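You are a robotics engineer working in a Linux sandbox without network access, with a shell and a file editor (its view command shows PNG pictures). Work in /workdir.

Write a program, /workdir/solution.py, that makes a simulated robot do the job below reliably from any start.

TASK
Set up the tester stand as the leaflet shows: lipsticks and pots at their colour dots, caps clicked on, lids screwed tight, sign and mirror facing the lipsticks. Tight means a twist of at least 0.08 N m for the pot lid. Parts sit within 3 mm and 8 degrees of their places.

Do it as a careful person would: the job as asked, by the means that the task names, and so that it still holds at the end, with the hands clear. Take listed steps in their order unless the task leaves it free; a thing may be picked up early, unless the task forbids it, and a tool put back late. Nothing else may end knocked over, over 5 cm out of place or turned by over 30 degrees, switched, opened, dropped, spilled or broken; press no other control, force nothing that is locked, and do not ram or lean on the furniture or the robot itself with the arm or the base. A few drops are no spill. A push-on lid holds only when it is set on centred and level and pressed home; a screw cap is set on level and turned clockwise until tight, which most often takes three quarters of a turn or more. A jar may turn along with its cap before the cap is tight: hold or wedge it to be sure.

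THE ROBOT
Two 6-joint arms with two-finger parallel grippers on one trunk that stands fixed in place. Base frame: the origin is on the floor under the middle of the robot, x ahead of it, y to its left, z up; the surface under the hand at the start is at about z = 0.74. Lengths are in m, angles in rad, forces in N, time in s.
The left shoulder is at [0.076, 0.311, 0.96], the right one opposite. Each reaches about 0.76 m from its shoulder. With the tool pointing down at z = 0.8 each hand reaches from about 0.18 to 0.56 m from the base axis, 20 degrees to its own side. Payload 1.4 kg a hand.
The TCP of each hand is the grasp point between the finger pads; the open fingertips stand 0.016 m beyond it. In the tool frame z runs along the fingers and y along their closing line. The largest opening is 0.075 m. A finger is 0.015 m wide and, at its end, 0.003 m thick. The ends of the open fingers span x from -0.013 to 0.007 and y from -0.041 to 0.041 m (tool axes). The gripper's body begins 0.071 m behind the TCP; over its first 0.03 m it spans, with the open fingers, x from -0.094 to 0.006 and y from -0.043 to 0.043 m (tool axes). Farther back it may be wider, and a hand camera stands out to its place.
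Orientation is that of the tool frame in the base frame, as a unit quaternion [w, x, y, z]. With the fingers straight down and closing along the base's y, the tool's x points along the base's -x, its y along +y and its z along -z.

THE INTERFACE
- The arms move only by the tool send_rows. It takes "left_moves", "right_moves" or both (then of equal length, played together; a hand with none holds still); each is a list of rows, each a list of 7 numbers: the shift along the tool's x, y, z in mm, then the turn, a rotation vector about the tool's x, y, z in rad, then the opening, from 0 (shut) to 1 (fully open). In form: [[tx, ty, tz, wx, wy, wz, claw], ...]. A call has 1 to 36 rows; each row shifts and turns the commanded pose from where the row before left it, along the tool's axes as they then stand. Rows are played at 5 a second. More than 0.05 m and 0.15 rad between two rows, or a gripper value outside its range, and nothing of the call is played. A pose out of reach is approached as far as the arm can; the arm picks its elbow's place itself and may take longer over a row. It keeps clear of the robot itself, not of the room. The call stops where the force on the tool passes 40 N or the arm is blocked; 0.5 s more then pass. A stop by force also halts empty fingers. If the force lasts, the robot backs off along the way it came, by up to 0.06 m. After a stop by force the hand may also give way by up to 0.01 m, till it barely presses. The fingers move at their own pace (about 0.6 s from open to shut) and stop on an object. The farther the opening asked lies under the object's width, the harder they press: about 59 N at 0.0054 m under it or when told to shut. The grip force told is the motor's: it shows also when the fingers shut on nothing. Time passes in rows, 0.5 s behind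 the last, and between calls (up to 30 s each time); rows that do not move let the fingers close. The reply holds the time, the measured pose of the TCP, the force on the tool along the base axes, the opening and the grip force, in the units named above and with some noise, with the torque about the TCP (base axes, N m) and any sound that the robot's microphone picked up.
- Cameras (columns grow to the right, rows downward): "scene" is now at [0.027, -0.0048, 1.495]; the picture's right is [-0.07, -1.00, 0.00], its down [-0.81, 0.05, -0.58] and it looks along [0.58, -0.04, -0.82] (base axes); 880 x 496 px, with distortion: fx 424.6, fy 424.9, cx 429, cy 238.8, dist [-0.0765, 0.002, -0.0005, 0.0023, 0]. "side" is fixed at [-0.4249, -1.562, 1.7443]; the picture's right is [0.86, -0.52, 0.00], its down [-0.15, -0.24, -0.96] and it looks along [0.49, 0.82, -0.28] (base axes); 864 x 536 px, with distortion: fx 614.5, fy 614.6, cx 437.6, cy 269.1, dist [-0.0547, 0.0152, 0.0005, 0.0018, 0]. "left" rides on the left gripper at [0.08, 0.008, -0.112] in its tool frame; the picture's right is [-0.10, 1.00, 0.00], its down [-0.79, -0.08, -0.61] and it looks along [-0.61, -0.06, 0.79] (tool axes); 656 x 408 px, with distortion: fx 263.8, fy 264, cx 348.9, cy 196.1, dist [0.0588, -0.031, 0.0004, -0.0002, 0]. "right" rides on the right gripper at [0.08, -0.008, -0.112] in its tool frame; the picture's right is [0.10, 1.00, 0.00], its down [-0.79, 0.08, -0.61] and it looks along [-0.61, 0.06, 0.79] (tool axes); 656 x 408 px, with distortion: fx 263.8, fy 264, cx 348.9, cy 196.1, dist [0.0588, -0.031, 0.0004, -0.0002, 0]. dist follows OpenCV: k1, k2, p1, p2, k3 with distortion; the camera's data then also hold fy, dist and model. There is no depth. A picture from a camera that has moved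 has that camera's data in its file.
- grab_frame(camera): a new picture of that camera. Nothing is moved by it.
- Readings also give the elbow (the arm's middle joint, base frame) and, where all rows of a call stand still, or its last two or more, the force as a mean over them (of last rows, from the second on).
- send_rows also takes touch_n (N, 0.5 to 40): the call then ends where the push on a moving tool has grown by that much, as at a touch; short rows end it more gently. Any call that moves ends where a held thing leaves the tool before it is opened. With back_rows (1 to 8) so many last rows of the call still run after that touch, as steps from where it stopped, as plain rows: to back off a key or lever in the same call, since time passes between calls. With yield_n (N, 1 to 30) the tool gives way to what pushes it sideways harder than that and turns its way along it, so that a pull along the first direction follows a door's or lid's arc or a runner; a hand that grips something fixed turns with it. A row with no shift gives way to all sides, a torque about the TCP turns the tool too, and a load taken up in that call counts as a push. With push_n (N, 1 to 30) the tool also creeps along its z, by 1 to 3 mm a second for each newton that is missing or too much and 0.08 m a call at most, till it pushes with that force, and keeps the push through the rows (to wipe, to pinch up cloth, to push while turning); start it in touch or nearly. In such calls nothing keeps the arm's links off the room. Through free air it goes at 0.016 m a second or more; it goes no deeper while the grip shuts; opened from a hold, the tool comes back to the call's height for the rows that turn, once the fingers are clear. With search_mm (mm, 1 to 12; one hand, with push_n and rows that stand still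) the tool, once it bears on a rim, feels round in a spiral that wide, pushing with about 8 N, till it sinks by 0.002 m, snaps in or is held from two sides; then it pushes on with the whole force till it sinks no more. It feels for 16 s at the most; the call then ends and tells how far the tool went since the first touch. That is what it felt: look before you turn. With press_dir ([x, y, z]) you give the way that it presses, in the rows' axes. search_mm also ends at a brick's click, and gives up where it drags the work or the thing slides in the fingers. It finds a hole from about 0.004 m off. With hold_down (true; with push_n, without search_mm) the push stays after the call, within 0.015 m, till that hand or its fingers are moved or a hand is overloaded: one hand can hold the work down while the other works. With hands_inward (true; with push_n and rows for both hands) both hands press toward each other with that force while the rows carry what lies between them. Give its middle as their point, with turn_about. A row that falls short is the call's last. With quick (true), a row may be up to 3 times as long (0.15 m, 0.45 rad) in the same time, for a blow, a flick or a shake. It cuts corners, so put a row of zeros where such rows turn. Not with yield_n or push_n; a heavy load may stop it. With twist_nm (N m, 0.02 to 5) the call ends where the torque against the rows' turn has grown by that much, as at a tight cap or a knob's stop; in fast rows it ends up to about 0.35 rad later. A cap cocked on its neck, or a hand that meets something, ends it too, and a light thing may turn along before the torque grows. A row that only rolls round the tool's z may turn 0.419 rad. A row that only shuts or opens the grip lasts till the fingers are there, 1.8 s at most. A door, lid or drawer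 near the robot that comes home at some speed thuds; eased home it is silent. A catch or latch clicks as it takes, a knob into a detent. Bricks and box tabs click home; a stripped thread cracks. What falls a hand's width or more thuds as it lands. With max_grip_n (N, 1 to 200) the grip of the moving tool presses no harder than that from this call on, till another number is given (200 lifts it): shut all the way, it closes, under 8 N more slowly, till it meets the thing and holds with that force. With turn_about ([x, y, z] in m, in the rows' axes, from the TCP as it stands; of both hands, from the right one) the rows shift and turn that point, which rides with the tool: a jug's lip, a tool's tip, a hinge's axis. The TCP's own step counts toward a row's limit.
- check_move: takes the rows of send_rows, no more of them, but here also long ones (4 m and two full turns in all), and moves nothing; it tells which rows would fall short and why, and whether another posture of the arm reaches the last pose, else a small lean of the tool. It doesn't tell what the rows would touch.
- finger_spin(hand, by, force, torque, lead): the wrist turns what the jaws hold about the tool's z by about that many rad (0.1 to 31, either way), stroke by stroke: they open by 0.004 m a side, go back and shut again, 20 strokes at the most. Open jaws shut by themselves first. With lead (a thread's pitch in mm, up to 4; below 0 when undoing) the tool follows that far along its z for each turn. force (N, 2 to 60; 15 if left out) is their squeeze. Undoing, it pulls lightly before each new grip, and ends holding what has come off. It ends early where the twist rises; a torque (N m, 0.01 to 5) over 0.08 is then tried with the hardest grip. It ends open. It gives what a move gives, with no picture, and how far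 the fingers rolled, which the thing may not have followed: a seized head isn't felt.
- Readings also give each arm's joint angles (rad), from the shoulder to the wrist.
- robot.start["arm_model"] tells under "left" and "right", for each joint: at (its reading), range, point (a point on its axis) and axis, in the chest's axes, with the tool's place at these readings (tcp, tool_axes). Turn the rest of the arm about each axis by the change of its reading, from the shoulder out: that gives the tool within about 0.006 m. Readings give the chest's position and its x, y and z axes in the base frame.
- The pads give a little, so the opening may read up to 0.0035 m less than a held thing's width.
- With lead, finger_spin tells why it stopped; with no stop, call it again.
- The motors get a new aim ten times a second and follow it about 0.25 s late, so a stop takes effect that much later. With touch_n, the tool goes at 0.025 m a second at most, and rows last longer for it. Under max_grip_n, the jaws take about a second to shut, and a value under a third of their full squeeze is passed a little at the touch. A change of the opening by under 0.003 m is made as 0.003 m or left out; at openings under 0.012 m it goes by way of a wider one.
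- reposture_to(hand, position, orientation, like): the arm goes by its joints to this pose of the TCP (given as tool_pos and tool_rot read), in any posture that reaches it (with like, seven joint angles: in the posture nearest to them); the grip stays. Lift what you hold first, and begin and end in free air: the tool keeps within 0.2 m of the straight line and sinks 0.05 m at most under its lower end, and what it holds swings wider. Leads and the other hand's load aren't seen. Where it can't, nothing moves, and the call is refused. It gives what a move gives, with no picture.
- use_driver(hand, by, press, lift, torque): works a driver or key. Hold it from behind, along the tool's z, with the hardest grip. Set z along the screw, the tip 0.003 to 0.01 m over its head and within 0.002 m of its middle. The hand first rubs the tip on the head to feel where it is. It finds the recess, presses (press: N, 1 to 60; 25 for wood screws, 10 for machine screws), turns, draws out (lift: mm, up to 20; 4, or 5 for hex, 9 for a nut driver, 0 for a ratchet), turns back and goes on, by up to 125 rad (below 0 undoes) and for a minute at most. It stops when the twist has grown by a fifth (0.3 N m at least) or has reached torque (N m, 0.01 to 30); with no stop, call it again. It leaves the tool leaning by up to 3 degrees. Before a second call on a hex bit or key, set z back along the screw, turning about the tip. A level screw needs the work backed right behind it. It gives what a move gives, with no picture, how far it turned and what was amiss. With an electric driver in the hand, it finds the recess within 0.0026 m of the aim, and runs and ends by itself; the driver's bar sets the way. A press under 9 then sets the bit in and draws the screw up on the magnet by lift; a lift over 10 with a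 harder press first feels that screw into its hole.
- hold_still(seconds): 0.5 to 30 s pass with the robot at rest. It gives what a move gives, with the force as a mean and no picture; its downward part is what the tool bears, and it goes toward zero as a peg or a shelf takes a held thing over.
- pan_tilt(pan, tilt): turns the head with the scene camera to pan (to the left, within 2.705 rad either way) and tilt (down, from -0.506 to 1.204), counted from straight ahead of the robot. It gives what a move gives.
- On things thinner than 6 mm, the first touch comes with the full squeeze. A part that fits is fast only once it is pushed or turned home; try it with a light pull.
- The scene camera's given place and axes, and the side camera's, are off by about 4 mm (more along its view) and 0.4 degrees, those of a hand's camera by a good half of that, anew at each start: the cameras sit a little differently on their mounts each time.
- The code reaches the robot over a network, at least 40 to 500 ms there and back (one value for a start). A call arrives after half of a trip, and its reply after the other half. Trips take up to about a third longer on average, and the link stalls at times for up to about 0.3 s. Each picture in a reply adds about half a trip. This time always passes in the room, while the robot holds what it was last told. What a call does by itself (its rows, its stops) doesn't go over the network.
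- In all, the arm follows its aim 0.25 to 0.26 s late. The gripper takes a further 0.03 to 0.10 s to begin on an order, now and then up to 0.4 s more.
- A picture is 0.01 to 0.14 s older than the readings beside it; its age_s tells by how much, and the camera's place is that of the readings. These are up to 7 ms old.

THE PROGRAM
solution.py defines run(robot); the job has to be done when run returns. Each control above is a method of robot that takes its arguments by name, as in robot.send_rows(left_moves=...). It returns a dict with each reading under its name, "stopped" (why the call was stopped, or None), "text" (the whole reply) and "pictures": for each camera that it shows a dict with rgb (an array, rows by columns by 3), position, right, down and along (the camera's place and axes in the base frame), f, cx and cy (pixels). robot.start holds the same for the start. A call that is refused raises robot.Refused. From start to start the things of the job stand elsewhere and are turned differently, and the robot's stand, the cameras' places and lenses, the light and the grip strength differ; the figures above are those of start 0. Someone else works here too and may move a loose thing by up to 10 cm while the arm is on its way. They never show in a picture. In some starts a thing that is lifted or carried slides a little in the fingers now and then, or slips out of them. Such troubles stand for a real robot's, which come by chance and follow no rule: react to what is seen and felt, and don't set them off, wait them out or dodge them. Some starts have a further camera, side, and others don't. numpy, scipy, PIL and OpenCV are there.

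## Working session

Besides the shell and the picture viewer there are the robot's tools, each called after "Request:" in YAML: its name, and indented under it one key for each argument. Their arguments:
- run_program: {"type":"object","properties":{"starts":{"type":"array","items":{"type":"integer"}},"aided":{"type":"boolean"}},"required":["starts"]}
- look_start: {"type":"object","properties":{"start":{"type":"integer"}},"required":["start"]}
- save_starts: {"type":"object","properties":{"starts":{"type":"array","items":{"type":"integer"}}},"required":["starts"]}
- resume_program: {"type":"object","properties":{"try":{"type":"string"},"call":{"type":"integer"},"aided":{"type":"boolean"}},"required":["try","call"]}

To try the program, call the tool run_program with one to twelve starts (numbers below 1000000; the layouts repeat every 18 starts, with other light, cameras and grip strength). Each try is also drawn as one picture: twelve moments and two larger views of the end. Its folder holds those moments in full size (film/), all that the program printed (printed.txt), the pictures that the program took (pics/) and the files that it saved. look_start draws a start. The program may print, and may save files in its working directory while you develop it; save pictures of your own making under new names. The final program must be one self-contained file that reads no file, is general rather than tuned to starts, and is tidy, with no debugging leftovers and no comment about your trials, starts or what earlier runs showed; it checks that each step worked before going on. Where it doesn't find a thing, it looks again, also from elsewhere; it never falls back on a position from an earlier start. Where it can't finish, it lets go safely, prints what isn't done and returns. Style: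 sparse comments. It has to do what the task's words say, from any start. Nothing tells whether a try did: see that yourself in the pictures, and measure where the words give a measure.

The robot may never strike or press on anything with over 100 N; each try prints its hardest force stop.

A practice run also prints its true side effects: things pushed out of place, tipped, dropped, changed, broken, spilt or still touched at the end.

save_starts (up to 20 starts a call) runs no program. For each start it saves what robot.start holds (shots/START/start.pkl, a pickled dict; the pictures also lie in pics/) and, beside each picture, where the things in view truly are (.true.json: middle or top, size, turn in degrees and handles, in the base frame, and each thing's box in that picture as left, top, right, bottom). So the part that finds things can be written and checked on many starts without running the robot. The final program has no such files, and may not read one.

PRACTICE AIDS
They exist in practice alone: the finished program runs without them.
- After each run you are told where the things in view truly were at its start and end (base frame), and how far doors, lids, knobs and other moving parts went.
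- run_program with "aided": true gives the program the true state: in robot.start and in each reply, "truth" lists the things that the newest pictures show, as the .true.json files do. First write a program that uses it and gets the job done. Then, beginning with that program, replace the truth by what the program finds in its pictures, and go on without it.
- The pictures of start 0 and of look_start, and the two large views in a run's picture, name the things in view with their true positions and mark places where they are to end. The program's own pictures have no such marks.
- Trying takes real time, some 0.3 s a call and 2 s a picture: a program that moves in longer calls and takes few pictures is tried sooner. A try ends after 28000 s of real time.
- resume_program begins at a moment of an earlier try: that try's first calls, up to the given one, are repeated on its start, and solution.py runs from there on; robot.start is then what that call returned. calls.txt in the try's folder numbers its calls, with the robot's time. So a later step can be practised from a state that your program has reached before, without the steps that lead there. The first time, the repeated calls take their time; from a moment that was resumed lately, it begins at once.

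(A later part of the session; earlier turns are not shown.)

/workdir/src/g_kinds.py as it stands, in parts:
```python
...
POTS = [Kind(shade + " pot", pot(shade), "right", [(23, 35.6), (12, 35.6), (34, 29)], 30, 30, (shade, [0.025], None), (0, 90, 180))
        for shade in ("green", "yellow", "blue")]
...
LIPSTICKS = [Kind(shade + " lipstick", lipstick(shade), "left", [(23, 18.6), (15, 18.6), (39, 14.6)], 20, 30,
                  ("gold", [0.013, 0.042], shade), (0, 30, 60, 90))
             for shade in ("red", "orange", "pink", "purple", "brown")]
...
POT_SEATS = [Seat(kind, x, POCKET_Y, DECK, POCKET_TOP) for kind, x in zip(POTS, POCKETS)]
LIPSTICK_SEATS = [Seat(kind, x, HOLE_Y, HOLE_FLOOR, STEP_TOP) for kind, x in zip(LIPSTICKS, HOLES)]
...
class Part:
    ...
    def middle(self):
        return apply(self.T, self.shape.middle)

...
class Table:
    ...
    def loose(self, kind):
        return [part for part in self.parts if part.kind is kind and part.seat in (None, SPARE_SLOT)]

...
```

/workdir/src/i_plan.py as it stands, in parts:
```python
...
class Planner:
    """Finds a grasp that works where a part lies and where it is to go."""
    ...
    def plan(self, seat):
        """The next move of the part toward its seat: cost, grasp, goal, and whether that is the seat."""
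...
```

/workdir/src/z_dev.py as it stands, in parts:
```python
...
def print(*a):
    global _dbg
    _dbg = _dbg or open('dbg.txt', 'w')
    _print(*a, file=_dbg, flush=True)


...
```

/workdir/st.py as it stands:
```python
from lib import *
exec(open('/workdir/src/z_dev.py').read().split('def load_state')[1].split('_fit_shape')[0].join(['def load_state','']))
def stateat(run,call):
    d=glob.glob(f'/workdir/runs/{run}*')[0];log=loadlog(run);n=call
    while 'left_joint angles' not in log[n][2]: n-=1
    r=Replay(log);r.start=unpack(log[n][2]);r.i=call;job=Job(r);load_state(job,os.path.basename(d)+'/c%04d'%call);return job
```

View /workdir/v/a.png

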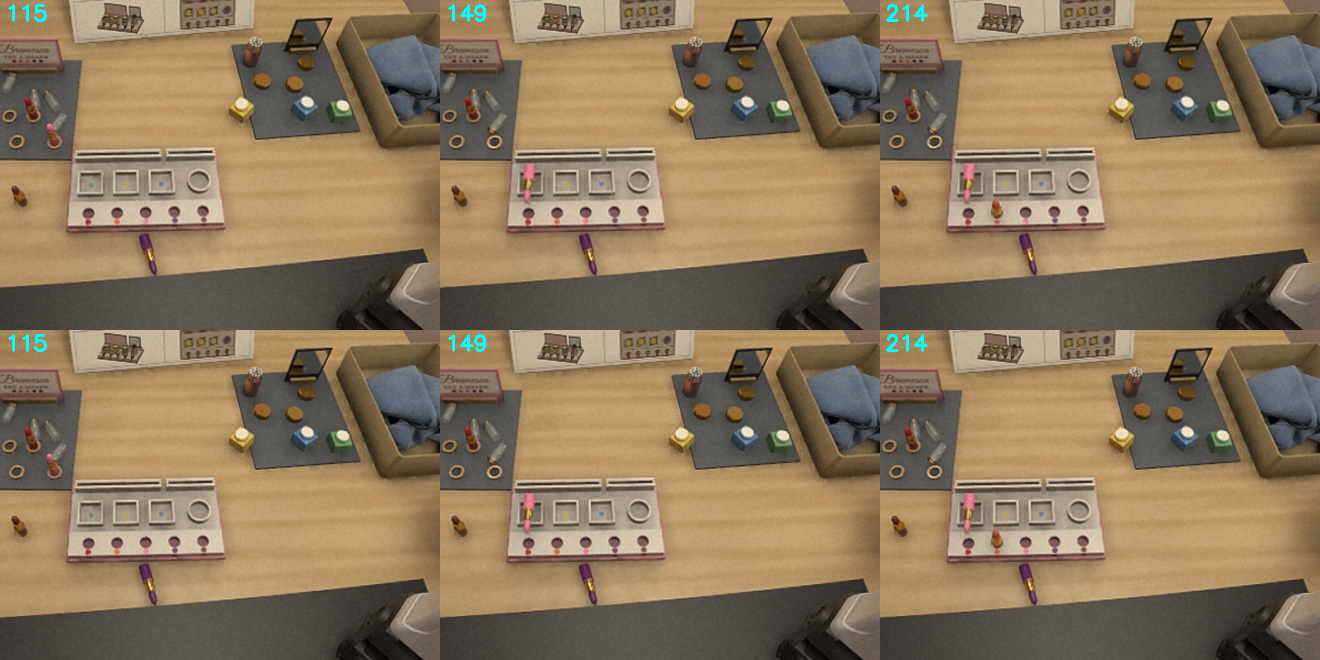

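```bash
cd /workdir && for d in runs/03[5-9]* runs/04*; do n=$(grep -c "^STOPPED.*left the tool" $d/dbg.txt); t=$(grep -c "^take" $d/dbg.txt); echo -n "${d#runs/}:$n/$t "; done; echo; cat > t33.py <<'EOF'
from st import *
def chain(t,arms,p,seat):
    keep=p.T
    for arm in arms.values():
        out=[];t0=time.time();p.T=keep
        for k in range(5):
            r=Planner(t,arm,p).plan(seat)
            if not r: out.append('STUCK');break
            out.append('%.1f/%.0f'%(r[0],np.degrees(np.arccos(np.clip(r[2][2,2],-1,1)))));p.T=r[2]
            if r[3]: break
        p.T=keep;print(p.kind.name,p.middle().round(3),p.T[:3,2].round(1),arm.name,t.margin,out,round(time.time()-t0,1))
if __name__=='__main__':
  for run,c,ks in (('042_start4',192,(2,3)),('042_start7',212,(3,4))):
    job=stateat(run,c);t=job.table;t.failures=[]
    for k in ks:
        for t.margin in (.002,-.002): chain(t,job.arms,t.loose(LIPSTICKS[k])[0],LIPSTICK_SEATS[k])
  job=stateat('042_start0',207);t=job.table;t.failures=[]
  for t.margin in (.002,-.002): chain(t,job.arms,t.loose(POTS[1])[0],POT_SEATS[1])
EOF
python3 t33.py
```

```text
035_start6:0/0 036_start6:0/1 037_start6:0/2 038_start0:0/43 038_start1:0/33 038_start2:0/37 038_start4:0/27 038_start6:0/27 038_start7:0/35 039_start0:0/0 040_start10:0/34 040_start11:3/32 040_start3:0/26 040_start5:0/30 040_start8:2/33 040_start9:0/29 041_start18:0/28 041_start19:0/28 041_start20:0/26 041_start30:0/22 041_start31:0/32 041_start32:2/32 041_start33:0/26 041_start34:0/28 041_start35:3/53 042_start0:1/9 042_start1:1/3 042_start12:2/11 042_start16:2/9 042_start3:0/7 042_start4:0/10 042_start5:0/10 042_start7:0/6 042_start9:0/0 
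LOADED /workdir/runs/042_start4/c0192.state 0.030586588020024053
pink lipstick [0.355 0.066 0.781] [-1.   0.1 -0.2] left 0.002 ['1.8/90', '3.7/0', '0.7/0'] 1.9
pink lipstick [0.355 0.066 0.781] [-1.   0.1 -0.2] right 0.002 ['2.0/90', '3.3/0', '0.5/0'] 6.6
pink lipstick [0.355 0.066 0.781] [-1.   0.1 -0.2] left -0.002 ['1.8/90', '3.7/0', '0.7/0'] 2.6
pink lipstick [0.355 0.066 0.781] [-1.   0.1 -0.2] right -0.002 ['2.0/90', '3.3/0', '0.5/0'] 2.1
purple lipstick [ 0.229 -0.033  0.749] [-1.  -0.2  0. ] left 0.002 ['STUCK'] 5.5
purple lipstick [ 0.229 -0.033  0.749] [-1.  -0.2  0. ] right 0.002 ['STUCK'] 4.4
purple lipstick [ 0.229 -0.033  0.749] [-1.  -0.2  0. ] left -0.002 ['7.5/90', '3.2/0', '0.7/0'] 6.2
purple lipstick [ 0.229 -0.033  0.749] [-1.  -0.2  0. ] right -0.002 ['STUCK'] 4.4
LOADED /workdir/runs/042_start7/c0212.state 0.025858431115500118
purple lipstick [ 0.287 -0.055  0.775] [-0.2  1.   0. ] left 0.002 ['1.8/90', '3.4/0', '0.7/0'] 6.5
purple lipstick [ 0.287 -0.055  0.775] [-0.2  1.   0. ] right 0.002 ['2.0/90', '3.3/0', '0.6/0'] 6.4
purple lipstick [ 0.287 -0.055  0.775] [-0.2  1.   0. ] left -0.002 ['3.6/0', '0.8/0'] 2.2
purple lipstick [ 0.287 -0.055  0.775] [-0.2  1.   0. ] right -0.002 ['4.4/0', '0.6/0'] 2.4
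brown lipstick [ 0.289 -0.183  0.764] [0.  0.9 0.5] left 0.002 ['2.4/0'] 0.2
brown lipstick [ 0.289 -0.183  0.764] [0.  0.9 0.5] right 0.002 ['2.1/90', '3.3/0', '0.6/0'] 4.1
brown lipstick [ 0.289 -0.183  0.764] [0.  0.9 0.5] left -0.002 ['2.4/0'] 0.3
brown lipstick [ 0.289 -0.183  0.764] [0.  0.9 0.5] right -0.002 ['3.6/0', '0.6/0'] 3.6
LOADED /workdir/runs/042_start0/c0207.state 0.018735626797546645
yellow pot [ 0.34  -0.016  0.782] [-0.4  0.   0.9] left 0.002 ['1.4/0'] 0.1
yellow pot [ 0.34  -0.016  0.782] [-0.4  0.   0.9] right 0.002 ['1.2/0'] 0.1
yellow pot [ 0.34  -0.016  0.782] [-0.4  0.   0.9] left -0.002 ['1.4/0'] 0.0
yellow pot [ 0.34  -0.016  0.782] [-0.4  0.   0.9] right -0.002 ['1.2/0'] 0.1
```

```bash
cd /workdir; wc -l src/*.py; cat src/a_base.py src/b_arm.py src/c_view.py
```

```text
    92 src/a_base.py
   216 src/b_arm.py
   175 src/c_view.py
   157 src/d_stand.py
   220 src/e_parts.py
   189 src/e_search.py
    58 src/f_space.py
   221 src/g_kinds.py
   181 src/h_cell.py
   181 src/i_plan.py
    52 src/j_stand.py
   130 src/k_hand.py
   203 src/l_fit.py
   215 src/m_job.py
   115 src/z_dev.py
  2405 total
"""Sets up the tester stand: pots and lids, swab cup, lipsticks and caps, mirror and sign."""
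import contextlib
import copy
import functools
import itertools

import cv2
import numpy as np
from scipy.optimize import least_squares
from scipy.spatial import ConvexHull
from scipy.spatial.transform import Rotation

cv2.setNumThreads(1)

MM = 0.001
TABLE = 0.74
EX, EY, EZ = np.eye(3)


class Setback(Exception):
    """A step did not work and can be tried again."""


# ---------------------------------------------------------------- geometry

def rot(vector):
    return cv2.Rodrigues(np.asarray(vector, float))[0]


def rotvec(R):
    return Rotation.from_matrix(R).as_rotvec()


def frame(p=(0, 0, 0), R=np.eye(3)):
    T = np.eye(4)
    T[:3, :3], T[:3, 3] = R, p
    return T


def twist(x):
    return frame(x[:3], rot(x[3:]))


def untwist(T):
    return np.r_[T[:3, 3], rotvec(T[:3, :3])]


def inv(T):
    return frame(-T[:3, 3] @ T[:3, :3], T[:3, :3].T)


def apply(T, points):
    return points @ T[:3, :3].T + T[:3, 3]


def shifted(T, by):
    return frame(T[:3, 3] + by, T[:3, :3])


def upright(x, y, z, yaw=0.0):
    return frame((x, y, z), rot(yaw * EZ))


def heading(v):
    return np.arctan2(v[1], v[0])


def wrap(angle, period=2 * np.pi):
    return (angle + period / 2) % period - period / 2


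def norm(v):
    return np.linalg.norm(v, axis=-1)


def unit(v):
    return v / np.maximum(norm(v), 1e-12)[..., None]


def pointing(azimuth, tilt, roll=0.0):
    """Tool axes with the fingers leaning from straight down toward the azimuth."""
    return rot(azimuth * EZ) @ rot((np.pi - tilt) * EY) @ rot(roll * EZ)


def gauss_newton(residual, x, steps):
    for _ in range(steps):
        r = residual(x)
        J = np.stack([(residual(x + 1e-6 * e) - r) / 1e-6 for e in np.eye(len(x))], 1)
        x = x - np.linalg.lstsq(J, r, rcond=None)[0]
    return x, J


# ---------------------------------------------------------------- arms

UPPER, FORE, ELBOW = 0.264, np.hypot(0.245, 0.06), np.arctan2(0.06, 0.245)
WRIST_TO_TCP = frame((0.1663, 0, -0.044), rot(np.pi / 2 * EY))
Q_LOW = np.array([-2.2, -1.48, 0.56, -1.49, 0.09, -2.0])
Q_HIGH = np.array([2.2, 2.0, 2.98, 1.49, 3.05, 2.0])
Q_MIDDLE = np.array([0.3, 0.65, 1.4, 0.9, 1.57, 0])
LAG = np.array([[-5.5, -26, -20, -17, -14, -14], [5.5, 20, 12, 17, 14, 14]]) * 1e-3
STIFFNESS = np.array([90, 90, 90, 10, 10, 10])
BACKLASH = np.array([3.5, 1.1, 0.3, 0.6, 1.9, 1.3]) * 1e-3
# joint offsets, joint gains, shift of the tool, lean of the shoulder, shift and turn of the camera
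CALIBRATION_MEAN = np.array([0, 10, -10, 8, 0, 0, 0, 6, -1, -7, -1, 3, 2, 0, 0, 2, -15, 0, 0, 0, -2, 2, 1]) * 1e-3
CALIBRATION_SIGMA = np.array([12, 10, 18, 48, 32, 36, 4, 6, 5, 4, 5, 3, 6, 6, 2, 7, 7, 2, 3, 3, 4, 4, 4]) * 1e-3
OPEN = 0.075
FAST, SLOW, CREEP = 0.036, 0.012, 0.004


def forward(side, q):
    T = frame((0.06, -0.3 * side, 0.96), rot(side * q[0] * EZ)) @ frame(0.02 * EX, rot(q[1] * EY))
    T = T @ frame(UPPER * EZ, rot((q[2] - np.pi / 2) * EY)) @ frame((0.245, 0, 0.06), rot(q[3] * EY))
    return T @ frame(0.074 * EX, rot(side * (np.pi / 2 - q[4]) * EZ) @ rot(side * q[5] * EX)) @ WRIST_TO_TCP


def backward(side, T):
    wrist = T @ inv(WRIST_TO_TCP)
    w = wrist[:3, 3] - (0.06, -0.3 * side, 0.96)
    azimuth = heading(w)
    R = rot(-azimuth * EZ) @ wrist[:3, :3]
    pitch, yaw = np.arctan2(-R[2, 0], R[0, 0]), np.arcsin(np.clip(R[1, 0], -1, 1))
    roll = np.arctan2(-R[1, 2], R[1, 1])
    x, z = np.hypot(w[0], w[1]) - 0.02 - 0.074 * np.cos(pitch), w[2] + 0.074 * np.sin(pitch)
    d = np.hypot(x, z)
    if not 0.08 < d < UPPER + FORE:
        return None
    shoulder = np.arctan2(x, z) - np.arccos((UPPER ** 2 + d * d - FORE ** 2) / (2 * UPPER * d))
    elbow = np.pi + ELBOW - np.arccos((UPPER ** 2 + FORE ** 2 - d * d) / (2 * UPPER * FORE))
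    return np.array([side * azimuth, shoulder, elbow, pitch - shoulder - elbow + np.pi / 2,
                     np.pi / 2 - side * yaw, side * roll])


class Arm:
    """Joint-wise control that takes out the joints' friction, on a model calibrated by the hand camera."""

    def __init__(self, robot, name):
        self.robot, self.name = robot, name
        self.side = s = -1 if name == "left" else 1
        self.base = np.array([0.06, -0.3 * s, 0])
        axes = np.array([[0.0973 * s, 0.9953, 0], [-0.7869, 0.0769 * s, -0.6123], [-0.6094, 0.0596 * s, 0.7907]])
        self.nominal_mount = frame((0.08, -0.008 * s, -0.112), rot(rotvec(axes.T)))
        self.tune(CALIBRATION_MEAN)
        self.lag, self.snaps = LAG.copy(), 0
        self.read(robot.start)
        self.command, self.aim, self.opening = self.q, forward(s, self.q), self.width
        self.held, self.calls = None, 0

    def read(self, reply):
        self.reply = reply
        self.snaps += "heard: snap" in reply["text"]
        self.width = reply[self.name + "_gripper_width"]
        self.force = np.array(reply[self.name + "_force"])
        q, p = np.delete(reply[self.name + "_joint angles"], 2), reply[self.name + "_tool_pos"]
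        self.q = gauss_newton(lambda y: np.r_[(forward(self.side, y)[:3, 3] - p) * 4, y - q], q, 1)[0]

    def drag(self):
        return np.tanh((self.command - self.q) / 0.005)

    def tune(self, x):
        lean, middle = frame(R=rot(np.r_[x[15:17], 0])), forward(self.side, Q_MIDDLE)[:3, 3]
        self.shoulder = shifted(lean, middle + x[12:15] - apply(lean, forward(self.side, Q_MIDDLE + x[:6])[:3, 3]))
        self.x, self.mount = x, self.nominal_mount @ twist(x[17:])

    def model(self, q, drag):
        return self.shoulder @ forward(self.side, q + self.x[:6] + self.x[6:12] * (q - Q_MIDDLE) - BACKLASH * drag)

    def pose(self):
        return self.model(self.q, self.drag())

    def joints(self, T, overroll=0.0):
        """The readings at which the tool truly has this pose, or None if it is out of reach."""
        q = backward(self.side, inv(self.shoulder) @ T)
        if q is None:
            return None
        q = (q - self.x[:6] + self.x[6:12] * Q_MIDDLE) / (1 + self.x[6:12])
        within = np.clip(q, Q_LOW, Q_HIGH)
        return within if (within == q)[:5].all() and abs(within - q)[5] <= overroll else None

    def room(self, q):
        """How far the hand is from the robot's own body, as the robot reckons it."""
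        T = forward(self.side, q)
        if T[0, 3] > 0.4:
            return 0.05
        points = np.vstack([apply(T, hand_points(0.03)), apply(forward(self.side, np.r_[q[:5], 0]), WRIST_POINTS)])
        return clearance(points, [ROBOT_PLATE, solid(frame(self.base + (-0.04, 0, 0.9)), (0.16, 0.1, 0.35))], 0.05)

    def nearest(self, T):
        """Joints that bring the TCP to its place in T with the least outward lean, or else as near as can be."""
        axis = unit(np.cross(T[:3, 3] - self.base, EZ))
        for lean in np.arange(0, 0.9, 0.015):
            q = self.joints(frame(T[:3, 3], rot(axis * lean) @ T[:3, :3]), 0.2)
            if q is not None:
                return q
        print("NOTE out of reach")
        return least_squares(lambda y: untwist(inv(T) @ self.model(y, 0)) * (1, 1, 1, 0.05, 0.05, 0.05),
                             np.clip(self.q, Q_LOW, Q_HIGH), bounds=(Q_LOW, Q_HIGH), max_nfev=30).x

    def send(self, commands, **options):
        """Plays one row for each joint command."""
        for first in range(0, len(commands), 36):
            chunk = commands[first:first + 36]
            rows = []
            for q in chunk:
                row = np.round(untwist(inv(self.aim) @ forward(self.side, q)), 4)
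                self.aim = self.aim @ twist(row)
                rows.append([*np.round(row * (1e3, 1e3, 1e3, 1, 1, 1), 4).tolist(), min(self.opening / OPEN, 1.0)])
            try:
                reply = self.robot.send_rows(**{self.name + "_moves": rows}, **options)
            except self.robot.Refused as refusal:
                self.anchor()
                return str(refusal)
            self.command, self.calls = chunk[-1], self.calls + 1
            self.read(reply)
            if reply["stopped"] or "out of reach" in reply["text"]:
                self.anchor()
                return reply["stopped"] or "the arm fell short"
        return None

    def anchor(self):
        """Makes the command known again after the robot has changed it by itself."""
        self.command = np.clip(self.q, Q_LOW - 0.2 * np.eye(6)[2], Q_HIGH)
        self.aim, self.calls = forward(self.side, self.command), 0
        with contextlib.suppress(self.robot.Refused):
            self.read(self.robot.reposture_to(
                hand=self.name, position=self.aim[:3, 3].tolist(), like=np.insert(self.command, 2, 0).tolist(),
                orientation=np.roll(Rotation.from_matrix(self.aim[:3, :3]).as_quat(), 1).tolist()))

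    def between(self, a, b, step, ease):
        A, B = forward(self.side, a), forward(self.side, b)
        rows = max(norm(B[:3, 3] - A[:3, 3]) / step, norm(rotvec(A[:3, :3].T @ B[:3, :3])) / min(0.12, step * 8),
                   np.abs(b - a).max() / min(0.16, step * 8), 1e-3)
        at = np.linspace(0, 1, int(np.ceil(rows)) + 1)[1:]
        if ease:
            at = np.r_[at[:-1], 1 - at[0] * np.array([0.45, 0.15, 0.03, 0] if step == FAST else [0.3, 0])]
        return [a + (b - a) * t for t in at]

    def load(self, q):
        """How much more than usual each joint's friction is; the shoulder's grows with the reach."""
        return 1 + 2.3 * (norm((forward(self.side, q) @ inv(WRIST_TO_TCP))[:2, 3] - self.base[:2]) - 0.35) * np.eye(6)[1]

    def drive(self, path, step, learn=False, **options):
        """Goes through joint targets; each joint is commanded ahead by what its friction takes, which can be
        learned from a slow move through free air."""
        commands, run = [self.command], np.zeros(6)
        last, lead = self.q, self.command - self.q
        for i, q in enumerate(path):
            ahead = np.where(np.abs(q - last) > 1e-4, np.where(q > last, self.lag[1], self.lag[0]) * self.load(q), lead)
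            if step < FAST and np.abs(ahead - lead).max() > 0.01:
                commands += self.between(commands[-1], last + ahead, 0.03, False)
            commands += self.between(commands[-1], q + ahead, step, i == len(path) - 1 and step > CREEP)
            run = np.where(run * (q - last) < 0, 0, run) + q - last
            last, lead = q, ahead
        stopped = self.send(commands[1:], **options)
        if learn and not stopped:
            change = np.clip((self.command - self.q) / self.load(self.q) - self.lag, -0.008, 0.008)
            self.lag = np.clip(self.lag + 0.35 * np.array([run < -0.006, run > 0.006]) * change, LAG - 0.7 * LAG[1], LAG + 0.7 * LAG[1])
        return stopped

    def move(self, poses, step=FAST, **options):
        stopped = self.drive([self.nearest(T) for T in poses], step, **options)
        if stopped:
            raise Setback("the arm was stopped: " + stopped)

    def line(self, T, step=SLOW, **options):
        """Goes straight to T; joints that would hardly move are left alone."""
        start = self.pose()
        d = untwist(inv(start) @ T)
        count = int(norm(d[:3]) / 0.03 + norm(d[3:]) / 0.3) + 1
        path = np.array([self.nearest(start @ twist(d * i / count)) for i in range(1, count + 1)])
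        path = np.where(np.ptp(path, axis=0) < 0.006, path[-1], path)
        change = path - (self.q - BACKLASH * self.drag())
        change[:, np.abs(change).max(0) < (0.002, 0.002, 0.002, 0.002, 0.002, 0.008)] = 0
        return self.drive(self.q + change, step, **options)

    def wrist_step(self, shift):
        """The turn of the wrist that moves the held part's foot sideways by this much."""
        ways = np.eye(6)[3:5]
        J = np.stack([((self.model(self.q + 1e-4 * way, 0) - self.model(self.q, 0)) @ self.hold)[:2, 3] / 1e-4 for way in ways], 1)
        return np.linalg.solve(J, shift[:2]) @ ways

    def push(self, force):
        """Bears on what the tool touches with this force, without the soft wrist giving way."""
        J = np.stack([(self.model(self.q + 1e-4 * way, 0) - self.model(self.q, 0))[:3, 3] / 1e-4 for way in np.eye(6)])
        give = J @ force / STIFFNESS
        return self.send(self.between(self.command, self.q + give + np.clip(give, *self.lag), SLOW, True))

    def relax(self):
        self.send(self.between(self.command, self.q + np.clip(self.command - self.q, *self.lag / 2), 0.02, False))

    def grip(self, opening, force=200, rows=1):
        self.opening = opening
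        self.send([self.command] * rows, max_grip_n=force)
        return self.width

    def look(self):
        for _ in range(3):
            view = View(self.robot.grab_frame(camera=self.name)["pictures"][self.name])
            if norm(untwist(inv(view.T) @ forward(self.side, self.q) @ self.nominal_mount)[3:]) < 0.009:
                break
            print("moving")
            self.send([self.command])
        view.q, view.drag, view.width = self.q, self.drag(), self.width
        view.tool = self.pose()
        view.T = view.tool @ self.mount
        view.hide_fingers()
        return view


# ---------------------------------------------------------------- pictures

# along the finger: z, x of its slanted back, its thickness
FINGER = np.array([[16, -4, 3], [3, -14, 4.5], [-12, -25, 7], [-34, -44, 14], [-47, -66, 18], [-56, -94, 21],
                   [-71, -94, 22]]) * MM
FINGER_FRONT = 6 * MM
WOOD = np.array([180, 160, 128])


def sample(image, uv):
    flat = uv.reshape(-1, uv.shape[-2], 2).astype(np.float32)
    values = cv2.remap(image, flat, None, cv2.INTER_LINEAR, borderMode=cv2.BORDER_REPLICATE)
    return values.reshape(uv.shape[:-1] + image.shape[2:])


def balanced(rgb):
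    """The picture with its colours scaled so that the table top looks like WOOD."""
    pixels = rgb[::4, ::4].reshape(-1, 3) + 1.0
    green, blue = pixels[:, 1] / pixels[:, 0], pixels[:, 2] / pixels[:, 0]
    wood = pixels[(np.abs(green - 0.84) < 0.1) & (np.abs(blue - 0.6) < 0.13) & (pixels[:, 0] > 60)]
    if len(wood) < 200:
        return rgb
    bright = wood[wood[:, 0] >= np.median(wood[:, 0])]
    return np.clip(rgb * (WOOD / np.median(bright, 0)).astype(np.float32) + 0.5, 0, 255).astype(np.uint8)


class View:
    """A picture with the pose T of its camera (x right, y down, z ahead)."""

    def __init__(self, picture):
        axes = np.array([picture["right"], picture["down"], picture["along"]]).T
        self.T = frame(picture["position"], rot(rotvec(axes)))
        self.f = np.array([picture["f"], picture.get("fy", picture["f"])])
        self.c = np.array([picture["cx"], picture["cy"]])
        self.dist = picture.get("dist", [0] * 5)
        self.rgb = balanced(picture["rgb"])
        self.free = np.zeros(self.rgb.shape[:2], np.uint8)
        self.free[3:-3, 3:-3] = 1

    def project(self, points):
        Q = (points - self.T[:3, 3]) @ self.T[:3, :3]
        depth = np.maximum(Q[..., 2], 0.01)
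        x, y = Q[..., 0] / depth, Q[..., 1] / depth
        k1, k2, p1, p2 = self.dist[:4]
        r = np.minimum(x * x + y * y, 2.6)
        gain = 1 + k1 * r + k2 * r * r + 2 * (p1 * y + p2 * x)
        return np.stack([x * gain + p2 * r, y * gain + p1 * r], -1) * self.f + self.c

    def sees(self, points):
        return sample(self.free, self.project(points)) > 0

    def hide(self, points, margin=3):
        hull = cv2.convexHull(np.clip(self.project(points), -3000, 3000).astype(np.int32))
        cv2.fillConvexPoly(self.free, hull, 0)
        cv2.polylines(self.free, [hull], True, 0, 2 * margin)

    def copy(self):
        view = copy.copy(self)
        view.free = self.free.copy()
        return view

    def hide_fingers(self):
        for side in (-1, 1):
            for pair in zip(FINGER, FINGER[1:]):
                self.hide(apply(self.tool, np.array([[x, side * (self.width / 2 + y), z] for z, back, thick in pair
                                                     for x in (FINGER_FRONT, back) for y in (0, thick)])), 5)
        body = itertools.product((-0.094, 0.008), (-0.05, 0.05), (-0.06, -0.1))
        self.hide(apply(self.tool, np.array(list(body))))


@functools.lru_cache(6)
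def smoothed(view):
    return cv2.GaussianBlur(view.rgb.astype(np.float32), (0, 0), 0.6)


def straight_edge(a, b, bright, count):
    """Rows of point, tangent and the way to the brighter side."""
    a, b = np.array(a) * MM, np.array(b) * MM
    along = np.linspace(0.1, 0.9, count) if count < 8 else np.linspace(0.04, 0.96, count)
    return np.c_[a + along[:, None] * (b - a), np.tile(np.r_[unit(b - a), bright], (count, 1))]


def round_edge(centre, radius, bright, count):
    a = (np.arange(count) + 0.5) * 2 * np.pi / count
    out = np.c_[np.cos(a), np.sin(a), 0 * a]
    return np.c_[(out * radius + centre) * MM, np.cross(EZ, out), out * bright]


def box_edge(x0, x1, y0, y1, z, bright, nx, ny):
    return np.vstack([straight_edge((x0, y0, z), (x1, y0, z), -bright * EY, nx),
                      straight_edge((x0, y1, z), (x1, y1, z), bright * EY, nx),
                      straight_edge((x0, y0, z), (x0, y1, z), -bright * EX, ny),
                      straight_edge((x1, y0, z), (x1, y1, z), bright * EX, ny)])


def behind_boxes(points, eye, boxes):
    d = eye - points
    d = np.where(np.abs(d) < 1e-9, 1e-9, d)[:, None]
    t0, t1 = (boxes[:, 0] + 2e-4 - points[:, None]) / d, (boxes[:, 1] - 2e-4 - points[:, None]) / d
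    enter, leave = np.minimum(t0, t1).max(2), np.maximum(t0, t1).min(2)
    return ((enter < leave) & (leave > 0) & (enter < 1)).any(1)


def image_edges(view, edges, T):
    uv = view.project(apply(T, edges[:, :3]))
    tangent = unit(view.project(apply(T, edges[:, :3] + 1e-4 * edges[:, 3:6])) - uv)
    normal = tangent[:, ::-1] * (1, -1)
    bright = view.project(apply(T, edges[:, :3] + 1e-4 * edges[:, 6:9])) - uv
    return uv, normal * np.sign((bright * normal).sum(1))[:, None]


def nearest_peak(strength, offsets, reach):
    """For each profile of edge strengths, the offset and height of the peak that is strong and near."""
    inner = strength[:, 1:-1]
    peaks = (inner >= strength[:, 2:]) & (inner >= strength[:, :-2])
    merit = np.where(peaks, np.sqrt(np.maximum(inner, 0)) * np.exp(-0.5 * (offsets[1:-1] / reach) ** 2), 0)
    i, rows = merit.argmax(1) + 1, np.arange(len(merit))
    a, b, c = strength[rows, i - 1], strength[rows, i], strength[rows, i + 1]
    fraction = 0.5 * (a - c) / np.minimum(a - 2 * b + c, -1e-6)
    return offsets[i] + fraction * (offsets[1] - offsets[0]), np.where(merit.max(1) > 0, b, 0)


def edge_misses(view, edges, T, reach):
    """For each edge, how far off it lies in the picture, how strong it is, and how it moves with T."""
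    uv, normal = image_edges(view, edges, T)
    offsets = np.arange(-reach - 1, reach + 1.01, 0.5)
    line = uv[:, None] + offsets[:, None] * normal[:, None]
    profile = sample(smoothed(view), line)
    rise = profile[:, 2:] - profile[:, :-2]
    strength = rise.mean(2)
    if edges.shape[1] > 9:
        paints, gap = edges[:, 9:].astype(int), 1.3 * normal[:, None]
        inside, outside = (likeness(paints, sample(view.rgb, line[:, 1:-1] + way)) for way in (gap, -gap))
        strength = (norm(rise) / 1.7 - 1.5) * np.clip(0.25 + inside - outside, 0, 1)
    miss, height = nearest_peak(strength, offsets[1:-1], reach)
    return np.c_[miss, height, np.stack([((view.project(apply(T @ twist(1e-5 * e), edges[:, :3])) - uv) * normal).sum(1)
                                         for e in np.eye(6)], 1) / 1e-5]


def firmness(sigma):
    return np.diag(np.asarray(sigma) ** -2.0)


def fit_edges(sights, T, prior, stiffness, reaches):
    """Fits a pose to pairs of view and edges; returns it, its information matrix and the share of edges found."""
    for reach in reaches:
        rows = np.vstack([edge_misses(view, edges, T, reach) for view, edges in sights])
        miss, height, J = rows[:, 0], rows[:, 1], rows[:, 2:]
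        away, step = untwist(inv(prior) @ T), np.zeros(6)
        for _ in range(5):
            weight = np.clip((height - 1.5) / 10, 0, 1) / (1 + (4 * (miss - J @ step) / reach) ** 2) ** 2
            H = J.T @ (J * weight[:, None])
            step = np.linalg.solve(H + stiffness, J.T @ (weight * miss) - stiffness @ away)
        T = T @ twist(step)
    return T, H, np.mean((np.abs(miss) < 0.7) & (height > 2.5))


def slide_edges(view, edges, poses, reach):
    """Of the poses, the one whose edges match best after a shift in the picture; and that shift."""
    smooth = cv2.GaussianBlur(np.log(smoothed(view).mean(2) + 20), (0, 0), 1.3)
    gradient = np.dstack([cv2.Sobel(smooth, cv2.CV_32F, 1, 0), cv2.Sobel(smooth, cv2.CV_32F, 0, 1)])
    gradient *= (view.free / (norm(gradient) + 0.25))[..., None]
    gx, gy = np.pad(gradient.transpose(2, 0, 1), ((0, 0), (reach, reach), (reach, reach)))
    size, best = 2 * reach + 1, (-np.inf,)
    for T in poses:
        uv, normal = image_edges(view, edges, T)
        inside = (uv > 0).all(1) & (uv < np.array(view.free.shape[::-1]) - 1).all(1)
        score = np.zeros((size, size), np.float32)
        for (u, v), (a, b) in zip(uv[inside].round().astype(int), normal[inside].tolist()):
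            score += a * gx[v:v + size, u:u + size] + b * gy[v:v + size, u:u + size]
        if score.max() > best[0]:
            best = score.max(), T, np.array(np.unravel_index(score.argmax(), score.shape))[::-1] - reach
    return best[1:]
```

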